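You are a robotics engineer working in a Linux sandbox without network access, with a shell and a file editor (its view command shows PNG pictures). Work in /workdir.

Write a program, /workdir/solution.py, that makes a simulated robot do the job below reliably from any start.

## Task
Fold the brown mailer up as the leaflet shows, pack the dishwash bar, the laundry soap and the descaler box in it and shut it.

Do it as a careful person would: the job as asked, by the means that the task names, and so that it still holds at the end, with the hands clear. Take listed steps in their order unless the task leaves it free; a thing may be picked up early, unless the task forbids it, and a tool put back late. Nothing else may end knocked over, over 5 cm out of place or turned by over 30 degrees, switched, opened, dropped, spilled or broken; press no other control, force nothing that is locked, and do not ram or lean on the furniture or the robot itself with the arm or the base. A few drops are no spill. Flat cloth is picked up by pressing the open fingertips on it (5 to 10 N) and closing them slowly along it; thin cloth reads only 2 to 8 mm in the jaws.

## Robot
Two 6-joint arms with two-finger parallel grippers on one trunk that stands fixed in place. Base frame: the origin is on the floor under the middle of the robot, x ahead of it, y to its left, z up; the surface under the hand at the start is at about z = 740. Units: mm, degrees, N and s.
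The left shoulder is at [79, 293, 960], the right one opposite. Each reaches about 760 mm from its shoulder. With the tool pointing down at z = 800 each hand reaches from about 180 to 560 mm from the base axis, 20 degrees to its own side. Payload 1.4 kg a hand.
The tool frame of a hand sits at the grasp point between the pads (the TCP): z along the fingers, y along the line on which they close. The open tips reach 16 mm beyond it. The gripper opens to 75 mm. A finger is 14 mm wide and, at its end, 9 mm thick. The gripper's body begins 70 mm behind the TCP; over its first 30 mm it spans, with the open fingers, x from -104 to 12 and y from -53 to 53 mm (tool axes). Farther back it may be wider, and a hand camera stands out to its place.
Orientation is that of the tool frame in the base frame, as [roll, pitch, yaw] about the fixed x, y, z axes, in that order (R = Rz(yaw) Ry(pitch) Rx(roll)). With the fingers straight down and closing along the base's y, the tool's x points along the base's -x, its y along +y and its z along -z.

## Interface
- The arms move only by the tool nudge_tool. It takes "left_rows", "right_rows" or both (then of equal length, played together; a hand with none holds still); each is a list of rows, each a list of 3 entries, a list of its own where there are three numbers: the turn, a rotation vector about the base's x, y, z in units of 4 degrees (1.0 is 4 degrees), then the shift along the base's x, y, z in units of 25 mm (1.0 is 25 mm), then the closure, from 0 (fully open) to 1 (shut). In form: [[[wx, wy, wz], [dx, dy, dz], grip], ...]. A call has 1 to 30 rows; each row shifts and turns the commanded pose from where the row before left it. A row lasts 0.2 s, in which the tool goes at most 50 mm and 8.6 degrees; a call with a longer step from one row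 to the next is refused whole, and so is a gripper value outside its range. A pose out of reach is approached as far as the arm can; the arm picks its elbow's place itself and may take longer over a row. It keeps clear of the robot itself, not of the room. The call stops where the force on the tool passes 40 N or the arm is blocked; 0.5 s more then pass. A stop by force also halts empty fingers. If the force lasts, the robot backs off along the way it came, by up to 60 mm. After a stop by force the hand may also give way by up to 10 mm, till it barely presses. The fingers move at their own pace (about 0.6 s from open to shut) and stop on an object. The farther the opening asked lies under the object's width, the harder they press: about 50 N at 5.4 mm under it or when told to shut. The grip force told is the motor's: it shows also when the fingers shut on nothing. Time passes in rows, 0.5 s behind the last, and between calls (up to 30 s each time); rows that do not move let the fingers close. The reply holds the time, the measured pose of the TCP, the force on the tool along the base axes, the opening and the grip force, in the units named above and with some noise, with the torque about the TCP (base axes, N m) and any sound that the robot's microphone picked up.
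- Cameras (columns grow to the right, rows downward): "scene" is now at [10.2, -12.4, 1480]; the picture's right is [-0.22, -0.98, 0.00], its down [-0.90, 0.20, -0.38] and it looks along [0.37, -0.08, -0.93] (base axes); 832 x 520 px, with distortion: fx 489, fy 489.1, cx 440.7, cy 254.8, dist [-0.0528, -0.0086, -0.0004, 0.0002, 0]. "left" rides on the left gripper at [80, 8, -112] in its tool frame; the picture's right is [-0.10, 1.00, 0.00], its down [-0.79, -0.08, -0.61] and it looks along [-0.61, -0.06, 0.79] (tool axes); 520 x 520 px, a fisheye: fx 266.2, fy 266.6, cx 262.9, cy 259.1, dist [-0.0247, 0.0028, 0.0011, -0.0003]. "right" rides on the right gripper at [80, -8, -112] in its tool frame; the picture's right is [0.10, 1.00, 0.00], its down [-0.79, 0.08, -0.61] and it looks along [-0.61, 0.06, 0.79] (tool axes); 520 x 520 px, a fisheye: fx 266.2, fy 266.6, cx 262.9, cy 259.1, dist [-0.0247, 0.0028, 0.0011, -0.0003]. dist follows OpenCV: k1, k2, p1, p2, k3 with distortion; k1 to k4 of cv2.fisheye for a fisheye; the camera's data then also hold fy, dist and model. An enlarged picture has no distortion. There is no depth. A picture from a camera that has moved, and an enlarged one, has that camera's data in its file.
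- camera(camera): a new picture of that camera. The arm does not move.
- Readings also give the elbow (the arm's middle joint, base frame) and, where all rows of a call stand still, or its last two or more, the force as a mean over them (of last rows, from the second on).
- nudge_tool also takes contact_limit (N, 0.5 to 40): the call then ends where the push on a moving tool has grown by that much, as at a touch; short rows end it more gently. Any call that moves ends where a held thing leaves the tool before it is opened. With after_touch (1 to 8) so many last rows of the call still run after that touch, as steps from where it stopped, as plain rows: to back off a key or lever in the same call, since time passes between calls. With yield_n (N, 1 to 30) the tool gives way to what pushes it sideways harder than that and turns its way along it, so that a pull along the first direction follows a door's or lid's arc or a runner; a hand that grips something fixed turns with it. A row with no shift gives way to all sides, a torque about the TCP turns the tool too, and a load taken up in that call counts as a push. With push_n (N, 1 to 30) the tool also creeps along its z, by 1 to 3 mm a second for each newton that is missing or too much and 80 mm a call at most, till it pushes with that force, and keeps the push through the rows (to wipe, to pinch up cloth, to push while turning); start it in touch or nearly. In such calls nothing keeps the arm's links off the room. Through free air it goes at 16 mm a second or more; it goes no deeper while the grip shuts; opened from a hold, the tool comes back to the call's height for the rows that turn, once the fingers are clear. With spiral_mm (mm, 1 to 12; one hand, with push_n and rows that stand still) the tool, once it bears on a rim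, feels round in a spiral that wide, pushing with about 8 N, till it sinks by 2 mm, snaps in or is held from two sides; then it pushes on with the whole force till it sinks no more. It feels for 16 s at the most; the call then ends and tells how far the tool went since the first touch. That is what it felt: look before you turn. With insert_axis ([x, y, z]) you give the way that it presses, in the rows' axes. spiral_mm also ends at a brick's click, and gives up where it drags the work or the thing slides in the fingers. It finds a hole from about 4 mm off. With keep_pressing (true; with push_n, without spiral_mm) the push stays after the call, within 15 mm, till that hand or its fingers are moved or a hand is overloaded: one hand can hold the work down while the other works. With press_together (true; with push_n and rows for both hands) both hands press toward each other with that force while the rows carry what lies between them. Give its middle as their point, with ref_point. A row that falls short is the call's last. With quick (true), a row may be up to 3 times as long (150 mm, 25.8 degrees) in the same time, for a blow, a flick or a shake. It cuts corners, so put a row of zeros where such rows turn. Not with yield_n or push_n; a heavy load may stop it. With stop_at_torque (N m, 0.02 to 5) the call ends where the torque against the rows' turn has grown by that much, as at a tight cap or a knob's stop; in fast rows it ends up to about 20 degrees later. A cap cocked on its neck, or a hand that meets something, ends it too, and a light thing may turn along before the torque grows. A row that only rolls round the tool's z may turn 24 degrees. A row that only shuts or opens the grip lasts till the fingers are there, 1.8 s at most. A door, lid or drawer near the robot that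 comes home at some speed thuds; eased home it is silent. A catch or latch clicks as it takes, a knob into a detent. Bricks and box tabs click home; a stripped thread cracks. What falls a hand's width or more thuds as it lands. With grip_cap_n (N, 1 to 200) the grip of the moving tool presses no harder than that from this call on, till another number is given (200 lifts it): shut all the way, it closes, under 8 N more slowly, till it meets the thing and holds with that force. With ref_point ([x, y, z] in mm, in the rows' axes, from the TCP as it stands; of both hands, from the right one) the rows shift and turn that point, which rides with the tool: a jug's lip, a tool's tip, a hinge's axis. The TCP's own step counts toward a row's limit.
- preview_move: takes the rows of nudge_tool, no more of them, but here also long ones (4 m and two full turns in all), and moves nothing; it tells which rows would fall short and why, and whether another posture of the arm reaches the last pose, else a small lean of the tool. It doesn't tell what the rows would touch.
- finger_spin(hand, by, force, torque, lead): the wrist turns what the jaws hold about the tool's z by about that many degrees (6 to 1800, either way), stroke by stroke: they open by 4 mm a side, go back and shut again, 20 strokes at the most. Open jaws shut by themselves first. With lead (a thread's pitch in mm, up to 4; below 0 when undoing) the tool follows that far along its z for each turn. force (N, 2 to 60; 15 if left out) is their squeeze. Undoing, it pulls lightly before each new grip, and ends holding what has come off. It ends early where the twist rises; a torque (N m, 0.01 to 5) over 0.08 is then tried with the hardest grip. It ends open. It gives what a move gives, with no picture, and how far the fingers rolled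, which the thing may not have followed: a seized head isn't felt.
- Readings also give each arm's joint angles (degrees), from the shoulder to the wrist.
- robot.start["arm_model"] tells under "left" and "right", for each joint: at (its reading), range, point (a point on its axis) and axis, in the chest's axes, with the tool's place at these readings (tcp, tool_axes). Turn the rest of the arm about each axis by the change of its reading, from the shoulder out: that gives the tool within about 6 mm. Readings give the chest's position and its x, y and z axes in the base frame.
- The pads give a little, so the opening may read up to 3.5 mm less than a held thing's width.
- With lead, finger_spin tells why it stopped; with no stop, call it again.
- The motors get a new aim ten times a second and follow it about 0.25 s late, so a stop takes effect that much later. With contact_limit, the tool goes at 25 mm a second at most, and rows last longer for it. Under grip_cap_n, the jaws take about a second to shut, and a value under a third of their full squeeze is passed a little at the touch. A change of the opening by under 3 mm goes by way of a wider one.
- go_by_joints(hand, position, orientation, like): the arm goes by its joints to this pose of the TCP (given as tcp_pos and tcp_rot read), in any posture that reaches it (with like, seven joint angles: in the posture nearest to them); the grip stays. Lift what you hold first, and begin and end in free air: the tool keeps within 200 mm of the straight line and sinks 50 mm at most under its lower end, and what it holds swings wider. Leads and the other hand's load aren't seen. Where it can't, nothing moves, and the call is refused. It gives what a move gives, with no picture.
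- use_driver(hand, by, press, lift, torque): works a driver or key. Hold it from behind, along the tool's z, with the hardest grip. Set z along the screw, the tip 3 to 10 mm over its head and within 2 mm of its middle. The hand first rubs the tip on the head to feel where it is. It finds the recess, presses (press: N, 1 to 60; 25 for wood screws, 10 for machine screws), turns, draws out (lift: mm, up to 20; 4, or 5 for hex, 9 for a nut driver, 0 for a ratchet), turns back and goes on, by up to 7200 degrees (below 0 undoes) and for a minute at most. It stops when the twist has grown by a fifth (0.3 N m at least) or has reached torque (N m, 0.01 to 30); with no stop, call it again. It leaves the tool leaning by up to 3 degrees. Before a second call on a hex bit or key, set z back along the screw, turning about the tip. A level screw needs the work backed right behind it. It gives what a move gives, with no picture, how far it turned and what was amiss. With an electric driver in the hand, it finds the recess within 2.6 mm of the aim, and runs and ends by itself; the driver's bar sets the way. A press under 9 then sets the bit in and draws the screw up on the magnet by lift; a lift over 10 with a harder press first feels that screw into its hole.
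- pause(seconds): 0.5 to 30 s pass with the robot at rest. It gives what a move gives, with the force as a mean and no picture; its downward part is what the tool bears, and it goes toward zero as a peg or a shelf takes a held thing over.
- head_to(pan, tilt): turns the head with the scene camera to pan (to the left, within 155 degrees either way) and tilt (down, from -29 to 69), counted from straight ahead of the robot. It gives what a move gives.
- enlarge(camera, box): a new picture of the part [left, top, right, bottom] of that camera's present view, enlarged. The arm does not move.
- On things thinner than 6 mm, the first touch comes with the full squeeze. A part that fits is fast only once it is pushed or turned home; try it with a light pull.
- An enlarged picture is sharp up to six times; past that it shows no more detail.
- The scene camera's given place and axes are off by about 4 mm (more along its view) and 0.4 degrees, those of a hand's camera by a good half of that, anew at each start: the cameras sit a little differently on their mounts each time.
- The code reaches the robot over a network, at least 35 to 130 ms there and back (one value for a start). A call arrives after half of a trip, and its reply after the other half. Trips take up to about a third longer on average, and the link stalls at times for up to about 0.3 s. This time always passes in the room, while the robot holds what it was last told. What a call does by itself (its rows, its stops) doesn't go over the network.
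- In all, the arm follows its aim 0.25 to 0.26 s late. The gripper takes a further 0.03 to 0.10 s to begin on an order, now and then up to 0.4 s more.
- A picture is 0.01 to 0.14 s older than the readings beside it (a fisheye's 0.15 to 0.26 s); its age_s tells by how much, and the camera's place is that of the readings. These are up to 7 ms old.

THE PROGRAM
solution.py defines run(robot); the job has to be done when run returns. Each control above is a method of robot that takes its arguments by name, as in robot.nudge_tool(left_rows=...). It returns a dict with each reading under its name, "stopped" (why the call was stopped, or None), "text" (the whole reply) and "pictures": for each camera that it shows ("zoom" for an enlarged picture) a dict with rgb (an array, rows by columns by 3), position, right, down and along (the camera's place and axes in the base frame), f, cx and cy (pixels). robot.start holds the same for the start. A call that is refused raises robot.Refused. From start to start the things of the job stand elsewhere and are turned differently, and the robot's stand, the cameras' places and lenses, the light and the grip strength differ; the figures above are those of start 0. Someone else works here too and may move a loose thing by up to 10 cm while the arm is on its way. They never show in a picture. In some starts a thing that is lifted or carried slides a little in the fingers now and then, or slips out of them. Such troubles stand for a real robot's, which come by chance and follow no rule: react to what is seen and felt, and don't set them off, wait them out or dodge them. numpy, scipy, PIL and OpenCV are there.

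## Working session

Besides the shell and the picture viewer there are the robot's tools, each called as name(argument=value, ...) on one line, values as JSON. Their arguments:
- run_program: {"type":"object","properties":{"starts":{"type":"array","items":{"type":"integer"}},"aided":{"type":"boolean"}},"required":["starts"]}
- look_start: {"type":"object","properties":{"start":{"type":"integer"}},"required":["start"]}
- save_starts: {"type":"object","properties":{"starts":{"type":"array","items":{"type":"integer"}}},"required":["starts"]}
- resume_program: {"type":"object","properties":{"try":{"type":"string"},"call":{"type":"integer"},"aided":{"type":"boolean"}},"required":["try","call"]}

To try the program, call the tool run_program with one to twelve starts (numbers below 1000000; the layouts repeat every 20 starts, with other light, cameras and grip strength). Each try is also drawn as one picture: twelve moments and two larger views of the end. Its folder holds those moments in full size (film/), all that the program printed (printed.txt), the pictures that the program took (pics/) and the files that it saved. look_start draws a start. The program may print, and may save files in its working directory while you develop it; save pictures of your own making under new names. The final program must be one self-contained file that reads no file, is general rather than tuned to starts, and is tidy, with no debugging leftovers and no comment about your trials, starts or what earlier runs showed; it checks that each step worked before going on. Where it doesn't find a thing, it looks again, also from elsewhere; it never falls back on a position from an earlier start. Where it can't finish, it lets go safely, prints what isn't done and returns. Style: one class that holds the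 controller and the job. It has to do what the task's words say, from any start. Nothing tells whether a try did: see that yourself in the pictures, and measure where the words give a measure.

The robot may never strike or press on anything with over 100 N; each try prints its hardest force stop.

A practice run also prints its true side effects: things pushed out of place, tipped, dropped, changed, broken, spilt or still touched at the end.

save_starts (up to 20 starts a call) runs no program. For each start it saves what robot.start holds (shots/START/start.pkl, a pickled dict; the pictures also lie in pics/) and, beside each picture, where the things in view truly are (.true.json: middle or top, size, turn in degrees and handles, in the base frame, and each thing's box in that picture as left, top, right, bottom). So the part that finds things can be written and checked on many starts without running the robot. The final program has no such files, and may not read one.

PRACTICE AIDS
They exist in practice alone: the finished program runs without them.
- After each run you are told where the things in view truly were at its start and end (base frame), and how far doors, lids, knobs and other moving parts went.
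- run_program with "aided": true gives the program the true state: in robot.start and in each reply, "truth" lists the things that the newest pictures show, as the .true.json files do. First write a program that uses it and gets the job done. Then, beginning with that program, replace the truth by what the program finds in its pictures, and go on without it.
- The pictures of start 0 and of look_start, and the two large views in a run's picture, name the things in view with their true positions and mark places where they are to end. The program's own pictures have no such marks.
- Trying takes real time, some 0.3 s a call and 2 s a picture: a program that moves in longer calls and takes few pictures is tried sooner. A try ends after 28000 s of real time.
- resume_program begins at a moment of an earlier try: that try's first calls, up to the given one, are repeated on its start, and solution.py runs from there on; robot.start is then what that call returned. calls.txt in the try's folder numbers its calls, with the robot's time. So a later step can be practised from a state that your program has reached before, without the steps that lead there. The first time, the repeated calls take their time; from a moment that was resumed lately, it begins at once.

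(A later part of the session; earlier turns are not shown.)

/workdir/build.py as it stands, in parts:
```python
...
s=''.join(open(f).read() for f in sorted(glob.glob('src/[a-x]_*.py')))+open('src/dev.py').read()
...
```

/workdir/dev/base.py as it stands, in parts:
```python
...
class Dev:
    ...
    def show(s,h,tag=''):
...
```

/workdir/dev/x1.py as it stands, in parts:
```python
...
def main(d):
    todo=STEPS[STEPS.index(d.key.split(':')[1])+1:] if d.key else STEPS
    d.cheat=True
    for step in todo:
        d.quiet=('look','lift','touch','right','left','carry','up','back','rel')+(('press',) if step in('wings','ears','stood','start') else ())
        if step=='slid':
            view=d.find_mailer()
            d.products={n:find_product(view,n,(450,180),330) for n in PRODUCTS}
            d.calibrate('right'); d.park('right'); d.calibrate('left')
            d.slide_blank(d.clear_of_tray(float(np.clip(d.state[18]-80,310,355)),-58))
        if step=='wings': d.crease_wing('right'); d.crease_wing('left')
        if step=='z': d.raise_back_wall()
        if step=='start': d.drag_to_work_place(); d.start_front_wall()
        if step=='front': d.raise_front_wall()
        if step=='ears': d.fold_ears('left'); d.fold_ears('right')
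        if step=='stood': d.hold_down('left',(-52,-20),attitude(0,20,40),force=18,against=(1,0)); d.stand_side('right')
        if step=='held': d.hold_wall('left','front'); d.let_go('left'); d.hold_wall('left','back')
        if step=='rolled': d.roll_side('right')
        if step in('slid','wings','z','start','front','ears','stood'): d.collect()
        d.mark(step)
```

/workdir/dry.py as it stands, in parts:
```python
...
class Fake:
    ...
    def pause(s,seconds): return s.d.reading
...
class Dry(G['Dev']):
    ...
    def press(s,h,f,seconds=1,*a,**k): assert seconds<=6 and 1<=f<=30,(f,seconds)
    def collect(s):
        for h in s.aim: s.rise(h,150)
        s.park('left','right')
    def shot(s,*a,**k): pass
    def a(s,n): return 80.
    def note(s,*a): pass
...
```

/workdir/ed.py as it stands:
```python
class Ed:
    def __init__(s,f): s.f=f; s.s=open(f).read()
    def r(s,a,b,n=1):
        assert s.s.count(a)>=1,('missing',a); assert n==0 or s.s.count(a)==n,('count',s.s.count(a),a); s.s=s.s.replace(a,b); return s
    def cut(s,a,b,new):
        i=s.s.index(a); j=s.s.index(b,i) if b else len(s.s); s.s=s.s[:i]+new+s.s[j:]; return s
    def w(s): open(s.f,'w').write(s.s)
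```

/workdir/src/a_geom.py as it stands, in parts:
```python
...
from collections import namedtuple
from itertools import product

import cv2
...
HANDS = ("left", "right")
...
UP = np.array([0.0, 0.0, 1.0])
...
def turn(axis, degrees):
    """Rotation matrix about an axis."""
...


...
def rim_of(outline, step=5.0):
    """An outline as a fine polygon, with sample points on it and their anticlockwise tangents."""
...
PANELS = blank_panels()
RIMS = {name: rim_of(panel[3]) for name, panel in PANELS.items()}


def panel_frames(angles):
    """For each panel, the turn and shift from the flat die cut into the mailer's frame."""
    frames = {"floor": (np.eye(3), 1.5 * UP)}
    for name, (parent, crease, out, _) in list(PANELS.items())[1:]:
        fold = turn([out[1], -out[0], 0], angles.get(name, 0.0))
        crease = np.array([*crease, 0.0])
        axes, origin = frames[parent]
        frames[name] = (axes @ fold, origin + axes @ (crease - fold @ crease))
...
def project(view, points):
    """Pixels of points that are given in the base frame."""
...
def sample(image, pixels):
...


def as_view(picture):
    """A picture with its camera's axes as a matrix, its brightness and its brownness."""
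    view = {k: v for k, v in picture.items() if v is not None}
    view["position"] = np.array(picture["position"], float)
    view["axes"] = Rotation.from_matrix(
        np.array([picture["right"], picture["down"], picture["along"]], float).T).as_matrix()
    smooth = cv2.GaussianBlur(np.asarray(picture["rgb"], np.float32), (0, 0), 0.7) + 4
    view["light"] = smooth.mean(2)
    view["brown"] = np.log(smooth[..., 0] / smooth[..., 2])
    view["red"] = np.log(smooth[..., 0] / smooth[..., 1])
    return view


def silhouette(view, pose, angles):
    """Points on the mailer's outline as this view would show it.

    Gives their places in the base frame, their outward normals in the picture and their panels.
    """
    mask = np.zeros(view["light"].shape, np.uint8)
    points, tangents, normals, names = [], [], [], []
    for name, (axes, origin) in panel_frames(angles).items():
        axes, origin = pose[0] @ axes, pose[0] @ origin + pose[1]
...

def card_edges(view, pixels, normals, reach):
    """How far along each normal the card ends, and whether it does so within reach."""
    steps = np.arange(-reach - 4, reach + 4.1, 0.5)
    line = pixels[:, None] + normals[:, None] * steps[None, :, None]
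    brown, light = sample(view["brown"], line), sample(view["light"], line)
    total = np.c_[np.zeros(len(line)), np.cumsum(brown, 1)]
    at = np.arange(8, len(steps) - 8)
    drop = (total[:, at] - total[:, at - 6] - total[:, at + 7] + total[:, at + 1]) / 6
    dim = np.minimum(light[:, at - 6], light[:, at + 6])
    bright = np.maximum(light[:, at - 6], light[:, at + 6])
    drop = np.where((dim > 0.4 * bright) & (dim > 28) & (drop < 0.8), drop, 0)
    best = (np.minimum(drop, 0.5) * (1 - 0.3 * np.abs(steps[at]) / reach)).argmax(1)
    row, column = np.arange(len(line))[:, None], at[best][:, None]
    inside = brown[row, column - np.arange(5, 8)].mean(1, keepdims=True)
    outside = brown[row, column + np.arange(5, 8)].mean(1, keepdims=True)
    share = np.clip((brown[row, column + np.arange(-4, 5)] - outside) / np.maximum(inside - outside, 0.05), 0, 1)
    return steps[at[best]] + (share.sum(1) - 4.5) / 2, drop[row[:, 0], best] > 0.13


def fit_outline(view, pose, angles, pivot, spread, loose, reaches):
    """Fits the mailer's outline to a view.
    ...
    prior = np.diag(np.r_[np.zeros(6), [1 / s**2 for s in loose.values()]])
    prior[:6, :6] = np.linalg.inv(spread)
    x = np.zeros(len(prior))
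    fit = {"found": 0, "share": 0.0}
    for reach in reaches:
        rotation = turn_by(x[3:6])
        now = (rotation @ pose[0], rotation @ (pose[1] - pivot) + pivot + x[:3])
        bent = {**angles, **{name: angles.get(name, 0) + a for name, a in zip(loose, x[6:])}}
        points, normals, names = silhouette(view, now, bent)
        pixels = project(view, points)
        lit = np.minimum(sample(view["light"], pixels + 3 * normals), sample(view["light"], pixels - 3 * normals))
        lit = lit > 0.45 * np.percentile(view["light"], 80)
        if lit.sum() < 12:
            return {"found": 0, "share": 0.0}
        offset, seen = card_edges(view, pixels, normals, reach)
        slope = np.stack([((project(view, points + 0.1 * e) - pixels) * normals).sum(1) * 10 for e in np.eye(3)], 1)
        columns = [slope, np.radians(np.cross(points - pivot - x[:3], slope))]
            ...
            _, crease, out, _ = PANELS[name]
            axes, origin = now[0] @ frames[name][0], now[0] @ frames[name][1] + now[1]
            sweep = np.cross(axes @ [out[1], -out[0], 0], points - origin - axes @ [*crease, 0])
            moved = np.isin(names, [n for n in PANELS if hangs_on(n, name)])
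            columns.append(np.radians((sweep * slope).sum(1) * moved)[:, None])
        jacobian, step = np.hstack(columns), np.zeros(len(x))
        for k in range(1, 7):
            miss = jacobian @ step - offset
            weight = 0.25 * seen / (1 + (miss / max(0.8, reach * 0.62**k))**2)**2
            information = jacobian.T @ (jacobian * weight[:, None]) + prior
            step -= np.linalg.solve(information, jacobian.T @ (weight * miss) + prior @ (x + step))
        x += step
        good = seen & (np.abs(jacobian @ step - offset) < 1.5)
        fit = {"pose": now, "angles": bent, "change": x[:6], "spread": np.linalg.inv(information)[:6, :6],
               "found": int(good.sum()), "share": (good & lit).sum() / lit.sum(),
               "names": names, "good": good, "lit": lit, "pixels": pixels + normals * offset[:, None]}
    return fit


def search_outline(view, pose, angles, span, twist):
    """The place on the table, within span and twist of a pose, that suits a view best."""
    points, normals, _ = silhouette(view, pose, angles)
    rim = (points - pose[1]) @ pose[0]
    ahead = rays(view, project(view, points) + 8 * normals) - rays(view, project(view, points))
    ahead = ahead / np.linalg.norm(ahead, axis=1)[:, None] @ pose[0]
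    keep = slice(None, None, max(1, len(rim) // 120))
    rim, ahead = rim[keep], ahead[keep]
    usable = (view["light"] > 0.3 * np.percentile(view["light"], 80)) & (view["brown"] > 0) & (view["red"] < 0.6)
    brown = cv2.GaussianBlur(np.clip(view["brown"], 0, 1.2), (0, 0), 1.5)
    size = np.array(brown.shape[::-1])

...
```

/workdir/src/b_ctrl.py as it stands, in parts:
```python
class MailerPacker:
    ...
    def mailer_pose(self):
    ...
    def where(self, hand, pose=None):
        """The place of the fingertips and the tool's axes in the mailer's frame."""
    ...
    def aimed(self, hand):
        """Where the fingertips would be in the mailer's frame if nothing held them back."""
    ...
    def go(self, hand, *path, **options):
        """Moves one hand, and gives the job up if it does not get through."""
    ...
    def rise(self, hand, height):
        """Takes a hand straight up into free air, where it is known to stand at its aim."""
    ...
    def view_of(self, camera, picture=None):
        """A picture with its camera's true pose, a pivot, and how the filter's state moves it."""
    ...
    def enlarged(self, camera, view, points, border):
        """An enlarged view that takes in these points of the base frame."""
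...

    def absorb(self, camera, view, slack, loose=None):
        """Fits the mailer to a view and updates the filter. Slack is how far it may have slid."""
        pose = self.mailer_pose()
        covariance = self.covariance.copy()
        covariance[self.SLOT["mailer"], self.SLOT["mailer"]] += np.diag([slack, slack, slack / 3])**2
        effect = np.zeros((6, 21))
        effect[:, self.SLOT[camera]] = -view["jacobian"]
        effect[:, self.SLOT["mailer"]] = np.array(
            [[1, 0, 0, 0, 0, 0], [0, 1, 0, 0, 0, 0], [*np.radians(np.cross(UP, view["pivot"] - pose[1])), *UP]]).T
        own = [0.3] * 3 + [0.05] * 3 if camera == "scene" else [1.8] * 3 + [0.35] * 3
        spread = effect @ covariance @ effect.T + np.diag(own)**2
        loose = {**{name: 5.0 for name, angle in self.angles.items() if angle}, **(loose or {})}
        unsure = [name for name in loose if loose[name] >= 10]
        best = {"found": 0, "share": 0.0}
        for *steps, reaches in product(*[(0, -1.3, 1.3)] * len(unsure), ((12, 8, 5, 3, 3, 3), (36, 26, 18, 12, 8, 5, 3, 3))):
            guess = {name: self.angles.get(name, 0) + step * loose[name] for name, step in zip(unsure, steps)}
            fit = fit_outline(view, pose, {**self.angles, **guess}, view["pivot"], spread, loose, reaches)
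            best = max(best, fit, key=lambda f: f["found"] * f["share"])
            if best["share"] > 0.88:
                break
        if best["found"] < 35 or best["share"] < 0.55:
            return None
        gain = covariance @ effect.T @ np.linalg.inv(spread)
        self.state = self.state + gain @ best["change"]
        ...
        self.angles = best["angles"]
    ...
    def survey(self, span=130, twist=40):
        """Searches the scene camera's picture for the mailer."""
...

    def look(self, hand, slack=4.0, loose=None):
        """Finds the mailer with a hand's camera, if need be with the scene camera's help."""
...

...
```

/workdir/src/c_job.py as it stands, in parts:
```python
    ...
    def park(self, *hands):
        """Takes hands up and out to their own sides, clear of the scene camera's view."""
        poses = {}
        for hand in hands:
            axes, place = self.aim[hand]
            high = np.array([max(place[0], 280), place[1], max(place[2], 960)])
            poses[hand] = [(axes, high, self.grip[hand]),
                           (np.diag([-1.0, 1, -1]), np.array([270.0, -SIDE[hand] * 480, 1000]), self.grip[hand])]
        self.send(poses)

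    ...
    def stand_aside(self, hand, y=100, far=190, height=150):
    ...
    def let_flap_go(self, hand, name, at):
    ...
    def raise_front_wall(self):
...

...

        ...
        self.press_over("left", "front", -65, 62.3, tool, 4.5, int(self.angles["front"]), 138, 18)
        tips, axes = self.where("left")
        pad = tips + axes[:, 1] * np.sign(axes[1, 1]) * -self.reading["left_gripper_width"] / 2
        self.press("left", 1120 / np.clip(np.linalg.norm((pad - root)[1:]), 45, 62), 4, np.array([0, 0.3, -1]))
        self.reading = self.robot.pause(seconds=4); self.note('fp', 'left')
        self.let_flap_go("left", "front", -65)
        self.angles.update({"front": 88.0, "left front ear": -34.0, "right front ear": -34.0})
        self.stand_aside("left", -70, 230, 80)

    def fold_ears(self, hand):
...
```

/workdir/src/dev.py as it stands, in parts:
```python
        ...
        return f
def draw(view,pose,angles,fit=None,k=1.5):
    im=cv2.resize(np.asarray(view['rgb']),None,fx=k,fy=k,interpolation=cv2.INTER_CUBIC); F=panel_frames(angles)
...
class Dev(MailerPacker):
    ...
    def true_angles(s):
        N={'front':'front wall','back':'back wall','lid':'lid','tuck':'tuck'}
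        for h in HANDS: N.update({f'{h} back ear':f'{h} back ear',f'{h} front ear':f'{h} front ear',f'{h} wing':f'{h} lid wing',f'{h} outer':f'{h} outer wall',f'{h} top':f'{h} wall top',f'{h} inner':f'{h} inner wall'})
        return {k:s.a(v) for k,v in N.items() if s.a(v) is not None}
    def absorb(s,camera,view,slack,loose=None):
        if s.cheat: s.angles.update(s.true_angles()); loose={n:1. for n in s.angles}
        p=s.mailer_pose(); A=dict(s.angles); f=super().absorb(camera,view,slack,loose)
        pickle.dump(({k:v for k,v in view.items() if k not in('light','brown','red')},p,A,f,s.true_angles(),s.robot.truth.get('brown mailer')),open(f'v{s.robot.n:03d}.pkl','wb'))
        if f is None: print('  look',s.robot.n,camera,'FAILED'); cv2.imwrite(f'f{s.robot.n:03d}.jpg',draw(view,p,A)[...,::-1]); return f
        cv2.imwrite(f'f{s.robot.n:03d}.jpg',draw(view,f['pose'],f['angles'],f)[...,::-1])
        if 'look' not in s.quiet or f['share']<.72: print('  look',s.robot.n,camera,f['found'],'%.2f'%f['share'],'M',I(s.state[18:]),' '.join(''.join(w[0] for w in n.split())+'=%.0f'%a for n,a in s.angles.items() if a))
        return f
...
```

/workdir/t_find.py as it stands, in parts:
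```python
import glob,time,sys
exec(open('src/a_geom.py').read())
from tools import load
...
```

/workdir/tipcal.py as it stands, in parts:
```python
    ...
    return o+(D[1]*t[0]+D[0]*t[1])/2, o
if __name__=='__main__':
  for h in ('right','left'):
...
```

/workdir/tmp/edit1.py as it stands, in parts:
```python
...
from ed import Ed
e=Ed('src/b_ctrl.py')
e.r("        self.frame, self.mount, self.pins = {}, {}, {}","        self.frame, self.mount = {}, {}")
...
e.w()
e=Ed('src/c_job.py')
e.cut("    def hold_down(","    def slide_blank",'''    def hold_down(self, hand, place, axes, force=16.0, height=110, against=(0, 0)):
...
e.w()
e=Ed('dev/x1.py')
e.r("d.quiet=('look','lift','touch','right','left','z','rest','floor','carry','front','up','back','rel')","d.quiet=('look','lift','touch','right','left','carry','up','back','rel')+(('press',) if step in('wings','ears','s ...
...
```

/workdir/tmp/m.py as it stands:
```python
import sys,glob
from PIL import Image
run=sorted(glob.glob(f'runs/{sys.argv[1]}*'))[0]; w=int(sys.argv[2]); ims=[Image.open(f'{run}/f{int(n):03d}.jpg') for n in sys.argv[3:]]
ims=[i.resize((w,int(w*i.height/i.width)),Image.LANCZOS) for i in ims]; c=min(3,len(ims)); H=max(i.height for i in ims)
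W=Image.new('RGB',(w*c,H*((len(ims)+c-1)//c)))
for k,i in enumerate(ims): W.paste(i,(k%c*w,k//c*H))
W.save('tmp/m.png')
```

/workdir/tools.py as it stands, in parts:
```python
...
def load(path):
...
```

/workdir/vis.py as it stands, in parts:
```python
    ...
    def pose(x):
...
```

resume_program(try="064_start14", call=129, aided=true)

```text
start 14: the program ran to its end; ended at 253 s after 29 calls; force stops 2, the hardest at 40 N; side effects: parcel is still touched; parcel back is still touched; parcel right back ear is still touched; picture: runs/083_start14/film.png
truly, at the start (base frame, mm): brown mailer middle [324.0, -141.0, 741.0], turned -85.0 degrees; dishwash bar middle [511.0, 231.0, 752.0], turned 101.0 degrees; brown mailer inside top [328.0, -141.0, 743.0], turned -85.0 degrees; laundry soap middle [428.0, 210.0, 752.0], turned 104.0 degrees; descaler box middle [346.0, 190.0, 752.0], turned 107.0 degrees; brown mailer left outer wall middle [312.0, -2.0, 741.0], turned to 0.0 degrees (shut 90.0, open 0.0); brown mailer back wall middle [422.0, -132.0, 741.0], turned to -0.0 degrees (shut 90.0, open 0.0); brown mailer front wall middle [227.0, -150.0, 741.0], turned to 0.0 degrees (shut 90.0, open 0.0); brown mailer left wall top middle [309.0, 33.0, 741.0], turned to 0.0 degrees (shut 90.0, open 0.0); brown mailer left back ear middle [409.0, 2.0, 741.0], turned to 0.0 degrees (shut 90.0, open 0.0); brown mailer left front ear middle [216.0, -15.0, 741.0], turned to -0.0 degrees (shut 90.0, open 0.0); bath cleaner card middle [246.0, 574.0, 778.0], turned -90.0 degrees; shelf divider middle [310.0, 397.0, 775.0], turned 0.0 degrees; brown mailer left inner wall middle [306.0, 67.0, 741.0], turned to 0.0 degrees (shut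 90.0, open 0.0); shelf divider middle [360.0, 397.0, 775.0], turned 0.0 degrees; brown mailer right outer wall middle [336.0, -280.0, 741.0], turned to 0.0 degrees (shut 90.0, open 0.0)
truly, at the end (base frame, mm): brown mailer middle [367.0, -152.0, 741.0], turned -103.0 degrees; dishwash bar middle [511.0, 231.0, 752.0], turned 101.0 degrees; brown mailer inside top [371.0, -153.0, 743.0], turned -103.0 degrees; laundry soap middle [428.0, 210.0, 752.0], turned 104.0 degrees; descaler box middle [346.0, 190.0, 752.0], turned 107.0 degrees; brown mailer right outer wall middle [336.0, -288.0, 742.0], turned to 0.2 degrees (shut 90.0, open 0.0); brown mailer left front ear middle [312.0, -9.0, 773.0], turned to -42.3 degrees (shut 90.0, open 0.0); brown mailer front wall middle [304.0, -138.0, 773.0], turned to 94.1 degrees (shut 90.0, open 0.0); brown mailer right front ear middle [256.0, -257.0, 773.0], turned to -42.3 degrees (shut 90.0, open 0.0); brown mailer back wall middle [442.0, -169.0, 771.0], turned to 69.4 degrees (shut 90.0, open 0.0); brown mailer right wall top middle [328.0, -322.0, 742.0], turned to -0.1 degrees (shut 90.0, open 0.0); brown mailer right back ear middle [418.0, -301.0, 768.0], turned to -12.1 degrees (shut 90.0, open 0.0); brown mailer right inner wall middle [321.0, -356.0, 742.0], turned to -0.0 degrees (shut 90.0, open 0.0); brown mailer left outer wall middle [397.0, -15.0, 742.0], turned to 0.1 degrees (shut 90.0, open 0.0); brown mailer left wall top middle [405.0, 19.0, 742.0], turned to 0.1 degrees (shut 90.0, open 0.0); brown mailer right lid wing middle [497.0, -281.0, 822.0], turned to 89.9 degrees (shut 90.0, open 0.0)
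truly, parts that move: brown mailer left outer wall turns from 90 (shut) to 0 (open) degrees: 0 at the start, 0 to 0.7 on the way, 0.1 at the end; brown mailer back wall turns from 90 (shut) to 0 (open) degrees: -0 at the start, -0 to 72.8 on the way, 69.4 at the end; brown mailer front wall turns from 90 (shut) to 0 (open) degrees: 0 at the start, 0 to 160.8 on the way, 94.1 at the end; brown mailer left wall top turns from 90 (shut) to 0 (open) degrees: 0 at the start, 0 to 0.2 on the way, 0.1 at the end; brown mailer left back ear turns from 90 (shut) to 0 (open) degrees: 0 at the start, -14.5 to 0 on the way, -14.4 at the end; brown mailer left front ear turns from 90 (shut) to 0 (open) degrees: -0 at the start, -77 to 1.3 on the way, -42.3 at the end; brown mailer left inner wall turns from 90 (shut) to 0 (open) degrees: 0 at the start, 0 to 0 on the way, 0 at the end; brown mailer right outer wall turns from 90 (shut) to 0 (open) degrees: 0 at the start, 0 to 0.3 on the way, 0.2 at the end
133 press 1.7 r:36,14,2 lag-8,17,5 F0,3,18 w0.0 rbe=-15 lbe=-14 M=(361,-151,-99,0)
   STOP 137 stopped in row 8 (right hand): the force on the tool passed its limit at 40 N (the readings are from after the stop); the commanded pose is now the measured one
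   STOP 139 stopped in row 10 (right hand): the force on the tool passed its limit at 40 N (the readings are from after the stop); the commanded pose is now the measured one
141 front l:-62,-12,44 lag7,-4,1 F1,-5,4 w33.1 r:37,14,1 lag-9,16,4 F1,5,22 w0.0 low=0 l=-71 rbe=-14 fw=128 bw=72 M=(368,-151,-103,0)
142 press 29.1 l:-61,1,24 lag8,0,9 F-6,-10,22 w33.0 lfe=-76 fw=161 rfe=-76
143 fp l:-61,1,24 lag8,0,9 F-6,-10,20 w33.0 lfe=-77 rfe=-77
MARK front 149 t 239.5 lfe=-42 rlw=90 l=-71 rbe=-14 fw=94 bw=72 lbe=-14 rfe=-42 M=(365,-152,-103,0)
  look 156 left FAILED
  look 158 left FAILED
GAVE UP the mailer is not seen as it should be
158 end l:-116,-116,100 lag1,-1,0 F1,1,0 w0.2 r:62,-9,2 lag-13,1,9 F1,-1,19 w0.0 rbe=-12 bw=69 llw=95 M=(367,-152,-103,0)
```

```bash
cd /workdir; python3 - <<'E'
from ed import Ed
e=Ed('src/c_job.py').cut('''        tips, axes = self.where("left")
        pad = tips''',"        self.let_flap_go(\"left\", \"front\"",'''        self.press("left", 12, 1.6, np.array([0, 0.3, -1]))
        low = self.where("left")[0][2] - 5
        for _ in range(8):
            self.go("left", (self.aimed("left") + [0, 0.6, -2], self.where("left", self.aim["left"])[1])); self.note('fp', 'left')
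            if self.where("left")[0][2] < low or self.reading["left_contact_force"][2] > 22:
                break
        self.reading = self.robot.pause(seconds=5)
''').w()
E
ls runs/083*/f*.jpg; python3 tmp/m.py 083 1100 149
```

```text
runs/083_start14/f135.jpg
runs/083_start14/f149.jpg
runs/083_start14/f156.jpg
runs/083_start14/f157.jpg
runs/083_start14/f158.jpg
```

View /workdir/tmp/m.png

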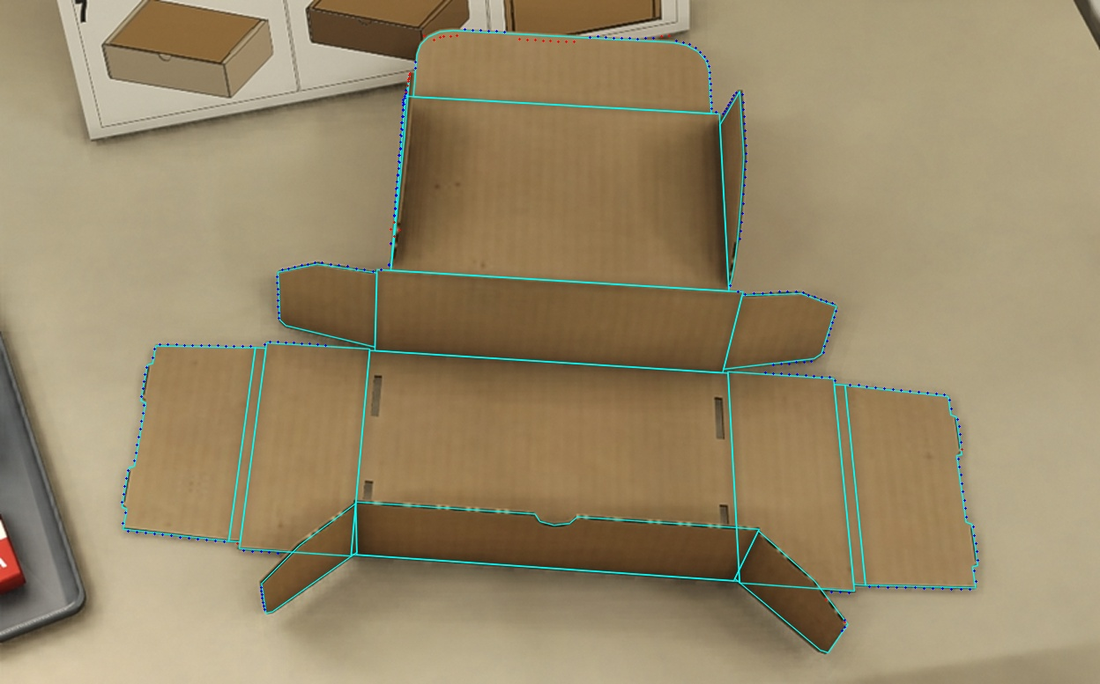

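```bash
cd /workdir; python3 - <<'E'
import pickle,numpy as np,cv2
from PIL import Image
a=np.asarray(pickle.load(open('runs/083_start14/v149.pkl','rb'))[0]['rgb'])
b=np.asarray(pickle.load(open('runs/083_start14/v156.pkl','rb'))[0]['rgb'])
import glob
print(sorted(glob.glob('runs/081*/v*.pkl')))
c=np.asarray(pickle.load(open(sorted(glob.glob('runs/081*/v*.pkl'))[-1],'rb'))[0]['rgb'])
print(a.shape)
W=np.zeros((520,1600,3),np.uint8); W[:,:560]=a[:,180:740]; W[:,560:1080]=b; W[:,1080:]=c
Image.fromarray(W).save('tmp/m.png')
E
```

```text
['runs/081_start14/v135.pkl', 'runs/081_start14/v150.pkl', 'runs/081_start14/v151.pkl', 'runs/081_start14/v152.pkl', 'runs/081_start14/v157.pkl', 'runs/081_start14/v169.pkl', 'runs/081_start14/v174.pkl', 'runs/081_start14/v184.pkl', 'runs/081_start14/v194.pkl', 'runs/081_start14/v201.pkl', 'runs/081_start14/v214.pkl']
(518, 832, 3)Traceback (most recent call last):
  File "<stdin>", line 9, in <module>
ValueError: could not broadcast input array from shape (518,560,3) into shape (520,560,3)
```

View /workdir/tmp/m.png

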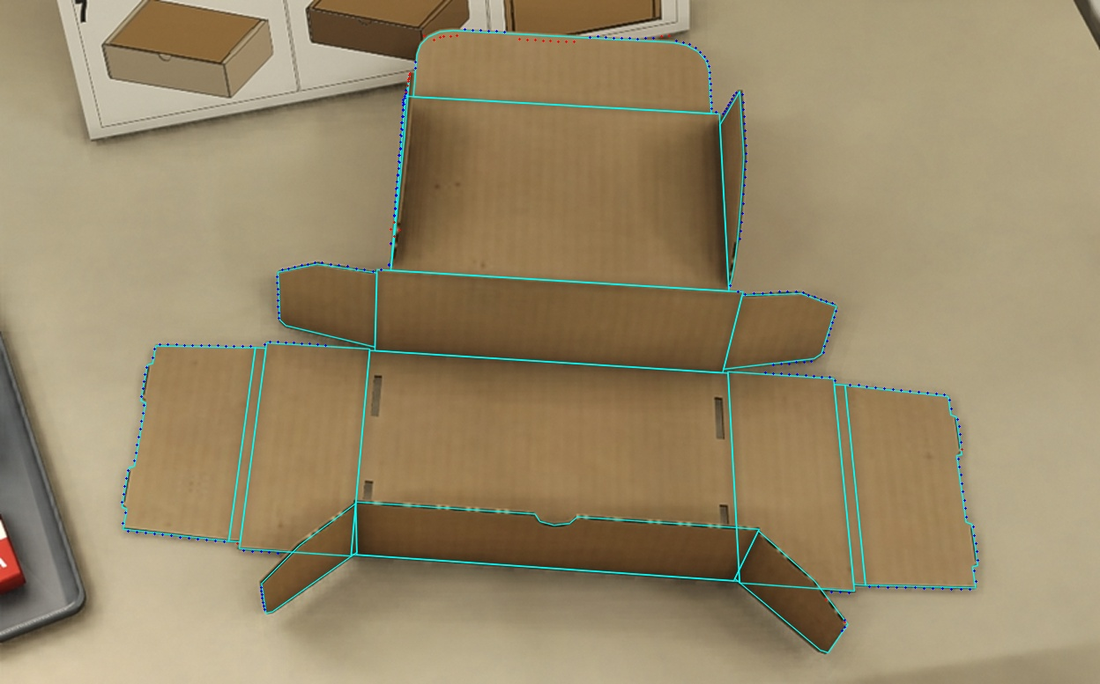

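```bash
cd /workdir; python3 - <<'E'
import pickle,numpy as np,cv2
from PIL import Image
g=lambda f: np.asarray(pickle.load(open(f,'rb'))[0]['rgb'])
a=g('runs/083_start14/v149.pkl'); b=g('runs/083_start14/v156.pkl'); c=g('runs/081_start14/v214.pkl')
W=np.zeros((518,1400,3),np.uint8); W[:,:500]=a[:,200:700]; W[:,500:900]=b[:518,:400]; W[:,900:]=c[:518,10:510]
Image.fromarray(W).save('tmp/m.png')
E
```

```text
(no output)
```

View /workdir/tmp/m.png

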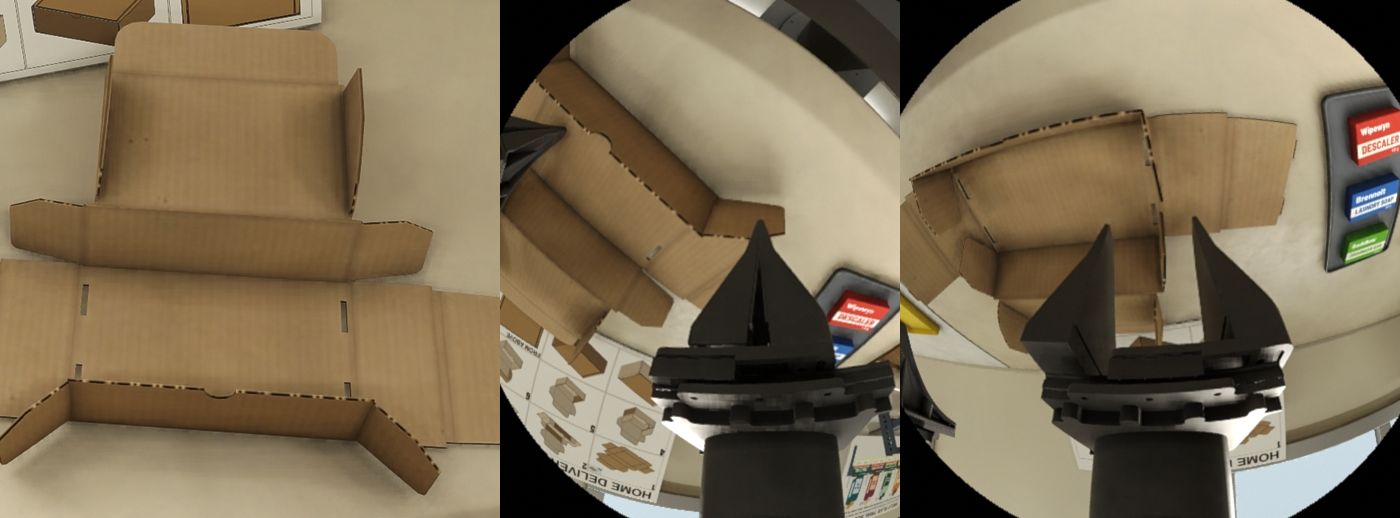

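```bash
cd /workdir; cp src/a_geom.py tmp/a_geom_old.py; python3 - <<'E'
from ed import Ed
e=Ed('src/a_geom.py')
e.r('''RIMS = {name: rim_of(panel[3]) for name, panel in PANELS.items()}
''','''RIMS = {name: rim_of(panel[3]) for name, panel in PANELS.items()}
DIE = np.full((700, 700), -1.0)              # the number of the panel at each mm of the flat die cut
for number, (rim, _, _) in enumerate(RIMS.values()):
    cv2.fillPoly(DIE, [np.round(rim[:, :2] + 350).astype(np.int32)], number)


def panel_at(points):
    u, v = np.clip(np.nan_to_num(points[:, :2]) + 350.5, 0, 699).astype(int).T
    return DIE[v, u]
''')
e.r('''    view["red"] = np.log(smooth[..., 0] / smooth[..., 1])
''','''    view["red"] = np.log(smooth[..., 0] / smooth[..., 1])
    view["busy"] = cv2.GaussianBlur(np.hypot(*np.gradient(np.log(view["light"]))), (0, 0), 1.2)
    view["black"] = 1.0 * ((view["light"] < 0.3 * np.percentile(view["light"], 80)) & (view["brown"] < 0.5))
''')
e.r("its brightness and its brownness","and the maps in which edges are looked for").r("as a matrix, and the maps","as a matrix and the maps")
e.cut("def silhouette(","def card_edges(",'''def card_behind(frames, eye, points):
    """How far behind each point, seen from the eye, the nearest card lies; all in the mailer's frame."""
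    nearest = np.full(len(points), np.inf)
    for number, (axes, origin) in enumerate(frames.values()):
        start, ray = (eye - origin) @ axes, (points - eye) @ axes
        share = -start[2] / np.where(np.abs(ray[:, 2]) > 1e-6, ray[:, 2], 1e-6)
        hit = (share > 0) & (panel_at(start + share[:, None] * ray) == number)
        nearest[hit] = np.minimum(nearest, share)[hit]
    return (nearest - 1) * np.linalg.norm(points - eye, axis=1)


def visible_edges(view, pose, angles):
    """Points on the edges of the mailer that this view would show.

    Gives their places in the base frame, their outward normals in the picture, their panels, and
    which of them lie on the mailer's outline rather than before more card.
    """
    frames, eye = panel_frames(angles), (view["position"] - pose[1]) @ pose[0]
    parts = []
    for name, (axes, origin) in frames.items():
        parent, crease, out, _ = PANELS[name]
        _, rim, along = RIMS[name]
        folded = (np.abs((rim[:, :2] - crease) @ out) < 0.1) & (abs(angles.get(name, 0)) > 40) if parent else False
        parts.append((rim @ axes.T + origin, along @ axes.T, np.tile(axes[:, 2], (len(rim), 1)),
                      [name] * len(rim), np.broadcast_to(folded, len(rim))))
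    points, tangents, normals, names, folded = map(np.concatenate, zip(*parts))
    distance = np.linalg.norm(points - eye, axis=1)[:, None]
    out = np.cross(tangents, points - eye) / distance
    slant = np.linalg.norm(out, axis=1)[:, None] + 1e-9
    out *= np.sign((out * np.cross(tangents, normals)).sum(1))[:, None] / slant
    outer = points + 1.5 * normals * np.sign((out * normals).sum(1))[:, None]
    behind = np.min([card_behind(frames, eye, outer + out * pixels * distance / view["f"]) for pixels in (3, 6)], 0)
    free = np.isinf(behind)
    shown = (free | (behind > 14) | folded) & (card_behind(frames, eye, points) > -5) & (slant[:, 0] > 0.3)
    points = np.where(free[:, None], outer, points) @ pose[0].T + pose[1]
    pixels = project(view, points)
    along = project(view, points + tangents @ pose[0].T) - pixels
    across = np.c_[along[:, 1], -along[:, 0]] / (np.linalg.norm(along, axis=1)[:, None] + 1e-9)
    across *= np.sign(((project(view, points + out @ pose[0].T) - pixels) * across).sum(1))[:, None]
    shown &= ((pixels > 8) & (pixels < np.array(view["light"].shape[::-1]) - 9)).all(1)
    return points[shown], across[shown], names[shown], free[shown]


def inner_edges(view, pixels, normals, reach):
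    """How far along each normal an edge with card on both sides lies, and whether one does within reach."""
    steps = np.arange(-reach - 5, reach + 5.1, 0.5)
    line = pixels[:, None] + normals[:, None] * steps[None, :, None]
    along = np.c_[normals[:, 1], -normals[:, 0]][:, None]
    busy = sum(sample(view["busy"], line + shift * along) for shift in (-2.5, 0, 2.5)) / 3
    card = sample(view["brown"], line) > 0.7 * np.median(sample(view["brown"], pixels))
    at = np.arange(10, len(steps) - 10)
    ridge = busy[:, at] - np.maximum(busy[:, at - 8], busy[:, at + 8])
    ridge = np.where(card[:, at - 10] & card[:, at + 10] & (busy[:, at] >= np.maximum(busy[:, at - 1], busy[:, at + 1])), ridge, 0)
    best = (np.minimum(ridge, 0.05) * (1 - 0.3 * np.abs(steps[at]) / reach)).argmax(1)
    return steps[at[best]], ridge[np.arange(len(line)), best] > 0.014


''')
e.r('''    dim = np.minimum(light[:, at - 6], light[:, at + 6])
    bright = np.maximum(light[:, at - 6], light[:, at + 6])
    drop = np.where((dim > 0.4 * bright) & (dim > 28) & (drop < 0.8), drop, 0)
''','''    plain = (light[:, at + 6] > 0.4 * light[:, at - 6]) & (black[:, at - 6] + black[:, at + 6] < 0.5)
    drop = np.where(plain & (brown[:, at + 6] > -0.15) & (red[:, at - 6] < 0.8 * brown[:, at - 6]), drop, 0)
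''').r('''    brown, light = sample(view["brown"], line), sample(view["light"], line)
''','''    brown, red, light, black = (sample(view[key], line) for key in ("brown", "red", "light", "black"))
''')
e.cut("        points, normals, names = silhouette(view, now, bent)","        slope =",'''        points, normals, names, free = visible_edges(view, now, bent)
        pixels = project(view, points)
        lit = sample(view["black"], pixels + 4 * normals) + sample(view["black"], pixels - 4 * normals) < 0.5
        if lit.sum() < 12:
            return {"found": 0, "share": 0.0}
        offset, seen = np.where(free, card_edges(view, pixels, normals, reach), inner_edges(view, pixels, normals, reach))
        tolerance = np.where(free, 1, 1.7)
''')
e.r('''            weight = 0.25 * seen / (1 + (miss / max(0.8, reach * 0.62**k))**2)**2''','''            weight = 0.25 * seen / tolerance**2 / (1 + (miss / np.maximum(0.8 * tolerance, reach * 0.62**k))**2)**2''')
e.r("good = seen & (np.abs(jacobian @ step - offset) < 1.5)","good = (seen > 0) & (np.abs(jacobian @ step - offset) < 1.5 * tolerance)")
e.r('''    points, normals, _ = silhouette(view, pose, angles)
''','''    points, normals, _, free = visible_edges(view, pose, angles)
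    points, normals = points[free], normals[free]
''')
e.w()
E
cat > tv.py <<'E'
# tv.py [-d] run:n ... : fit saved views from perturbed starts, compare with the true angles
import sys,glob,pickle,time,numpy as np,cv2
exec(open('/workdir/src/a_geom.py').read()); D=open('/workdir/src/dev.py').read(); exec(D[D.index('def draw'):D.index('KEEP=')])
N={'front':'front wall','back':'back wall','lid':'lid','tuck':'tuck'}
for h in HANDS: N.update({f'{h} back ear':f'{h} back ear',f'{h} front ear':f'{h} front ear',f'{h} wing':f'{h} lid wing',f'{h} outer':f'{h} outer wall',f'{h} top':f'{h} wall top',f'{h} inner':f'{h} inner wall'})
def load(f):
    r=pickle.load(open(f,'rb')); v=r[0]; v.update({k:x for k,x in as_view(v).items() if k not in v}); A=dict(r[2]); n=int(f[-7:-4]); T={}
    for i,k,q in pickle.load(open(f[:-8]+'log.pkl','rb')):
        if i<=n: T.update({t['name']:t.get('now') for t in q.get('truth',[])})
    A.update({k:T['brown mailer '+x] for k,x in N.items() if 'brown mailer '+x in T}); return v,(r[3]['pose'] if r[3] else r[1]),A
ab=lambda n:''.join(w[0] for w in n.split())
if __name__=='__main__':
  ims=[]; rng=np.random.default_rng(0)
  for a in sys.argv[1:]:
    r,n=(a+':*').split(':')[:2]
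    for f in sorted(glob.glob(f'/workdir/runs/{r}*/v{n}.pkl')):
        v,p,A=load(f); S=np.diag([8,8,4,1,1,2.])**2 if v.get('model')=='fisheye' else np.diag([8,8,2,.2,.2,2.])**2
        piv=v['pivot'] if v.get('model')=='fisheye' else p[1]
        t=time.time(); F=fit_outline(v,p,A,piv,S,{},(24,16,12,8,5,3,3)); t=time.time()-t
        if not F['found']: print(f,'none'); continue
        L={k:8 for k in A if abs(A[k])>5}; E=[]; ok=0
        for k in range(6):
            B={**A,**{n:A[n]+rng.normal()*6 for n in L}}; q=(turn(UP,rng.normal()*1.5)@F['pose'][0],F['pose'][1]+rng.normal(size=3)*[5,5,1])
            G=fit_outline(v,q,B,piv,S,L,(24,16,12,8,5,3,3))
            if G['found']: E.append([G['angles'][n]-A[n] for n in L]+[np.linalg.norm(G['pose'][1]-F['pose'][1])])
        E=np.array(E); print(f[14:17],f[-7:-4],v.get('model','zoom')[:4],F['found'],'%.2f %.2fs'%(F['share'],t),'pos %.1f/%.1f'%(np.median(E[:,-1]),E[:,-1].max()),' '.join('%s%+.0f/%.0f'%(ab(n),np.median(E[:,i]),np.abs(E[:,i]).max()) for i,n in enumerate(L)))
        ims.append(draw(v,F['pose'],{**A},F,1.0))
  ims=ims[:6]; W=np.zeros((520*((len(ims)+2)//3),1560,3),np.uint8)
  for k,i in enumerate(ims): i=i[:,(i.shape[1]-520)//2:][:520,:520]; W[k//3*520:k//3*520+i.shape[0],k%3*520:k%3*520+520]=i
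  cv2.imwrite('/workdir/tmp/m.png',W[...,::-1])
E
python3 tv.py 083:149 083:156 081:214 081:169 081:184 081:135 081:15* 081:174
```

```text
083 149 zoom 592 0.87 0.12s pos 0.2/0.4 rw+0/0 lw+2/3 b-0/0 l+0/0 lbe-1/1 rbe-1/1 f+0/0 lfe-1/1 rfe+1/1
083 156 fish 300 0.72 0.10s pos 0.3/0.7 rw+3/9 lw+5/15 b-1/3 l+13/14 lbe-0/2 rbe+1/7 f-0/0 lfe+1/1 rfe-1/14
081 214 fish 385 0.75 0.11s pos 0.8/4.5 rw+1/5 lw-1/3 b-2/4 l+2/4 lbe-0/1 rbe-1/4 f+0/7 lfe-2/18 rfe-1/8 ro-0/9 rt-1/9
081 169 fish 289 0.82 0.09s pos 1.6/1.7 rw+2/4 lw+0/15 b-2/3 l+2/11 lbe+1/4 rbe-3/5 f-0/10 lfe-2/9 rfe+1/2
081 184 fish 299 0.77 0.10s pos 1.0/1.1 rw-0/9 lw+1/4 b-1/2 l+2/3 lbe-1/8 rbe+1/1 f+0/0 lfe+1/10 rfe+0/1
081 135 fish 218 0.83 0.08s pos 0.5/0.7 rw+2/17 lw-1/13 b-0/4 l+0/4 lbe-1/11 rbe+7/9 f+1/2
081 150 fish 281 0.74 0.10s pos 1.6/2.4 rw+5/11 lw+3/17 b-2/9 l+6/10 lbe-3/4 rbe-3/9 f-0/1 lfe+1/2 rfe-2/10
081 151 radi 370 0.73 0.12s pos 0.5/1.9 rw+1/1 lw-1/2 b-1/1 l+1/1 lbe+1/9 rbe+1/13 f-0/0 lfe+3/8 rfe+1/1
081 152 fish 281 0.74 0.09s pos 1.9/2.3 rw-1/10 lw+1/7 b-1/10 l+4/10 lbe-1/3 rbe-3/8 f-1/1 lfe+0/1 rfe+3/13
081 157 fish 285 0.77 0.08s pos 0.4/0.5 rw+0/3 lw+1/1 b-1/1 l+1/1 lbe-0/0 rbe-1/14 f-3/9 lfe+2/7 rfe-2/9
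081 174 fish 261 0.74 0.09s pos 0.6/1.7 rw+0/1 lw-2/5 b-1/1 l+1/4 lbe-1/6 rbe-1/1 f-1/6 lfe-2/4 rfe-1/1
```

View /workdir/tmp/m.png

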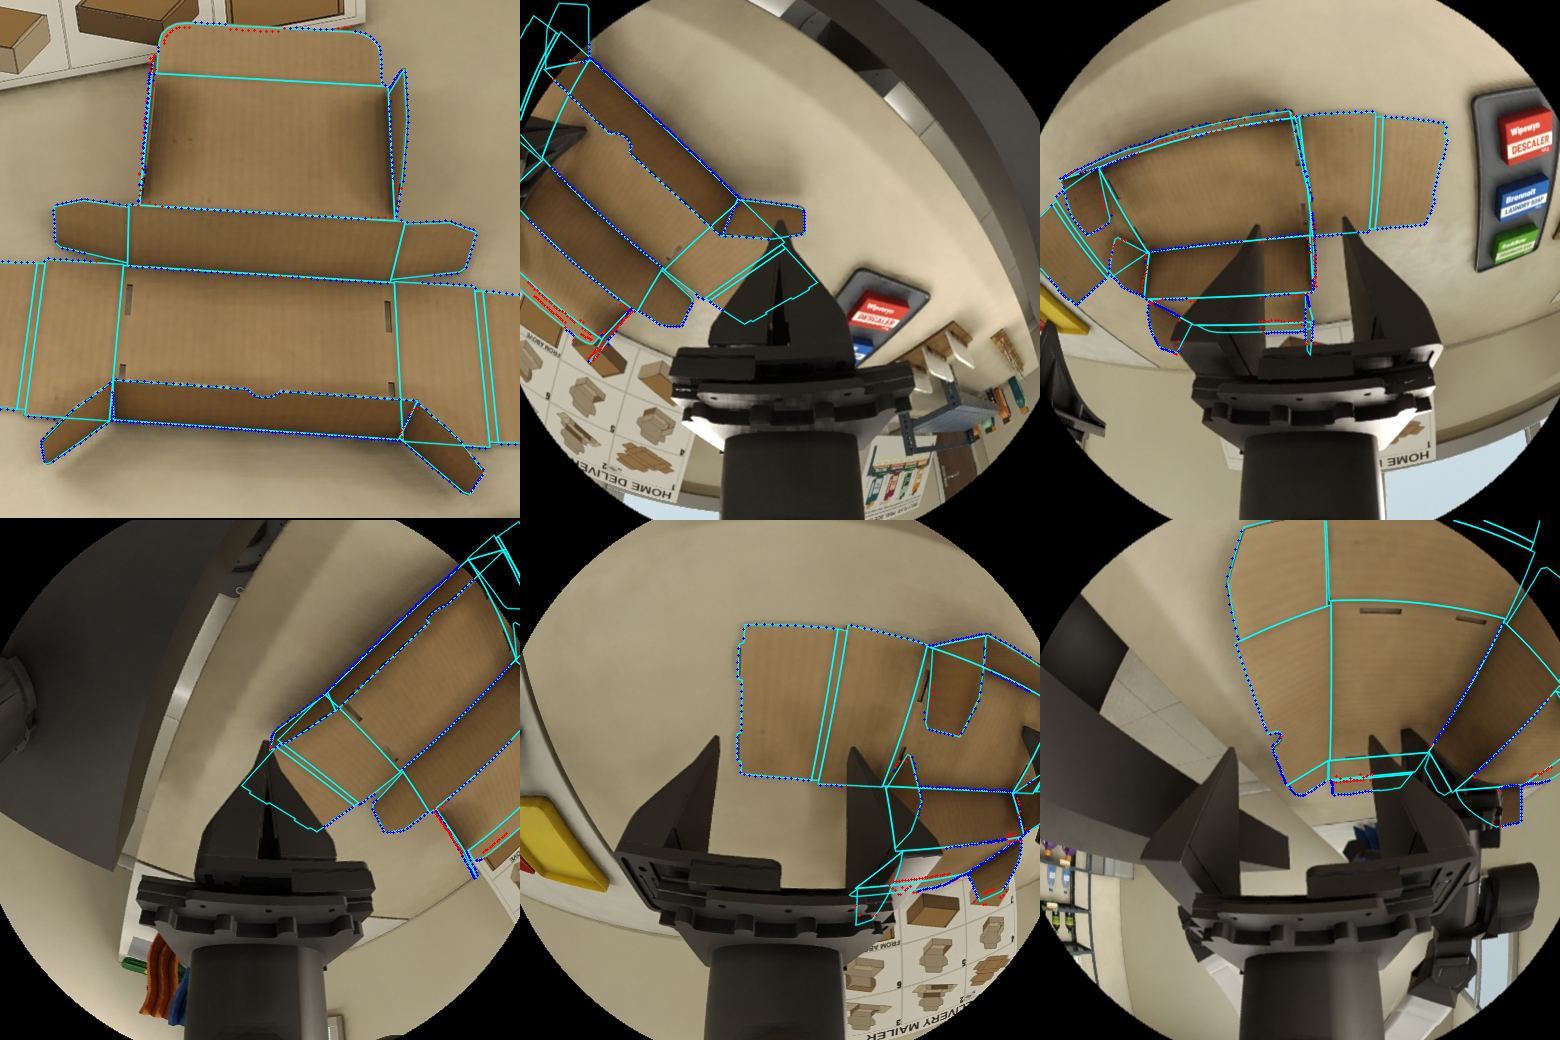

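```bash
cd /workdir; python3 - <<'E'
from ed import Ed
e=Ed('src/b_ctrl.py')
e.r('''    def absorb(self, camera, view, slack, loose=None):
        """Fits the mailer to a view and updates the filter. Slack is how far it may have slid."""''','''    def absorb(self, camera, view, slack, loose=None, others=()):
        """Fits the mailer to a view and updates the filter.

        Slack is how far it may have slid, loose how far creases may have turned, and others
        lists further sets of crease angles that are worth a try.
        """''')
e.cut("        loose = {**{name: 5.0","        if best[\"found\"] < 35",'''        loose = {**{name: 2.5 for name, angle in self.angles.items() if angle}, **(loose or {})}
        best = {"found": 0, "share": 0.0, "angles": self.angles}
        for other in ({}, *others):
            for reaches in ((12, 8, 5, 3, 3, 3), (36, 26, 18, 12, 8, 5, 3, 3)):
                fit = fit_outline(view, pose, {**best["angles"], **other}, view["pivot"], spread, loose, reaches)
                best = max(best, fit, key=lambda f: f["found"] * f["share"])
                if best["share"] > 0.85:
                    break
''')
e.r('''    def look(self, hand''','''    def inspect(self, *others):
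        """Measures all creases with both hands out of the way; others are states that may have come about."""
        self.park(*HANDS)
        loose = {name: 7.0 for angles in (self.angles, *others) for name, angle in angles.items() if angle}
        view = self.view_of("scene")
        for slack in (15, 5):
            axes, origin = self.mailer_pose()
            rim = np.vstack([RIMS[name][0] @ a.T + o for name, (a, o) in panel_frames(self.angles).items()])
            close = self.view_of("scene", self.enlarged("scene", view, rim @ axes.T + origin, 22))
            fit = self.absorb("scene", close, slack, loose, others)
            if fit and fit["share"] > 0.7:
                return
            self.survey()
        raise RuntimeError("the mailer is not seen as it should be")

    def look(self, hand''')
e.r("from itertools import product\n","",0) if False else None
e.w()
Ed('src/a_geom.py').r("from itertools import product\n","").w()
e=Ed('src/c_job.py')
e.r('''        poses = {}
        for hand in hands:
            axes, place = self.aim[hand]
''','''        poses = {}
        for hand in hands:
            if self.frame is not None and self.aim[hand][1][2] < 900:
                self.rise(hand, 150)
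            axes, place = self.aim[hand]
''').r("self.frame is not None and ","").w()
e=Ed('src/dev.py').r("def absorb(s,camera,view,slack,loose=None):","def absorb(s,camera,view,slack,loose=None,others=()):").r("f=super().absorb(camera,view,slack,loose)","f=super().absorb(camera,view,slack,loose,others)").r("('light','brown','red')","('light','brown','red','busy','black')")
e.cut("    def collect(s):","    def a(s,n)",'''    def inspect(s,*o):
        super().inspect(*o); T=s.true_angles(); bad={n:(round(a),round(T[n])) for n,a in s.angles.items() if abs(a-T.get(n,a))>4}
        if bad: print('  inspect',s.robot.n,'seen/true',bad)
''').r("f['share']<.72","f['share']<.66").w()
Ed('dry.py').r("def collect(s):\n        for h in s.aim: s.rise(h,150)\n","def inspect(s,*o):\n").w()
Ed('dev/x1.py').r("    d.cheat=True\n","").r("        if step in('slid','wings','z','start','front','ears','stood'): d.collect()\n","        if step in('wings','z','start','front','stood'): d.inspect()\n").r("d.fold_ears('left'); d.fold_ears('right')","d.fold_ears('left'); d.inspect(); d.fold_ears('right'); d.inspect()").w()
Ed('src/c_job.py').r('{"front": 88.0, "left front ear": -34.0, "right front ear": -34.0}','{"front": 87.0, "left front ear": -18.0, "right front ear": -18.0}').r('''        self.stand_aside("left", -70, 230, 80)\n''','').w()
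E
python3 build.py x1 064_start14:start && python3 dry.py 30
```

```text
resume 064_start14 129
dry 064_start14:start
  mark front 223.4
  mark ears 285.8
  mark stood 317.4
   DRY reach {'left': ('row', 3, array([352., -38., 796.]), array([42., 79., 23., 88., 79., 33.]), np.float64(13.1))} ['hold_wall']
   DRY reach {'left': ('row', 0, array([352., -39., 796.]), array([42., 79., 23., 88., 79., 33.]), np.float64(13.1))} ['let_go']
   DRY reach {'left': ('row', 0, array([352., -39., 796.]), array([42., 79., 23., 88., 79., 33.]), np.float64(13.2))} ['let_go']
  mark held 331.2
  mark rolled 348.4
```

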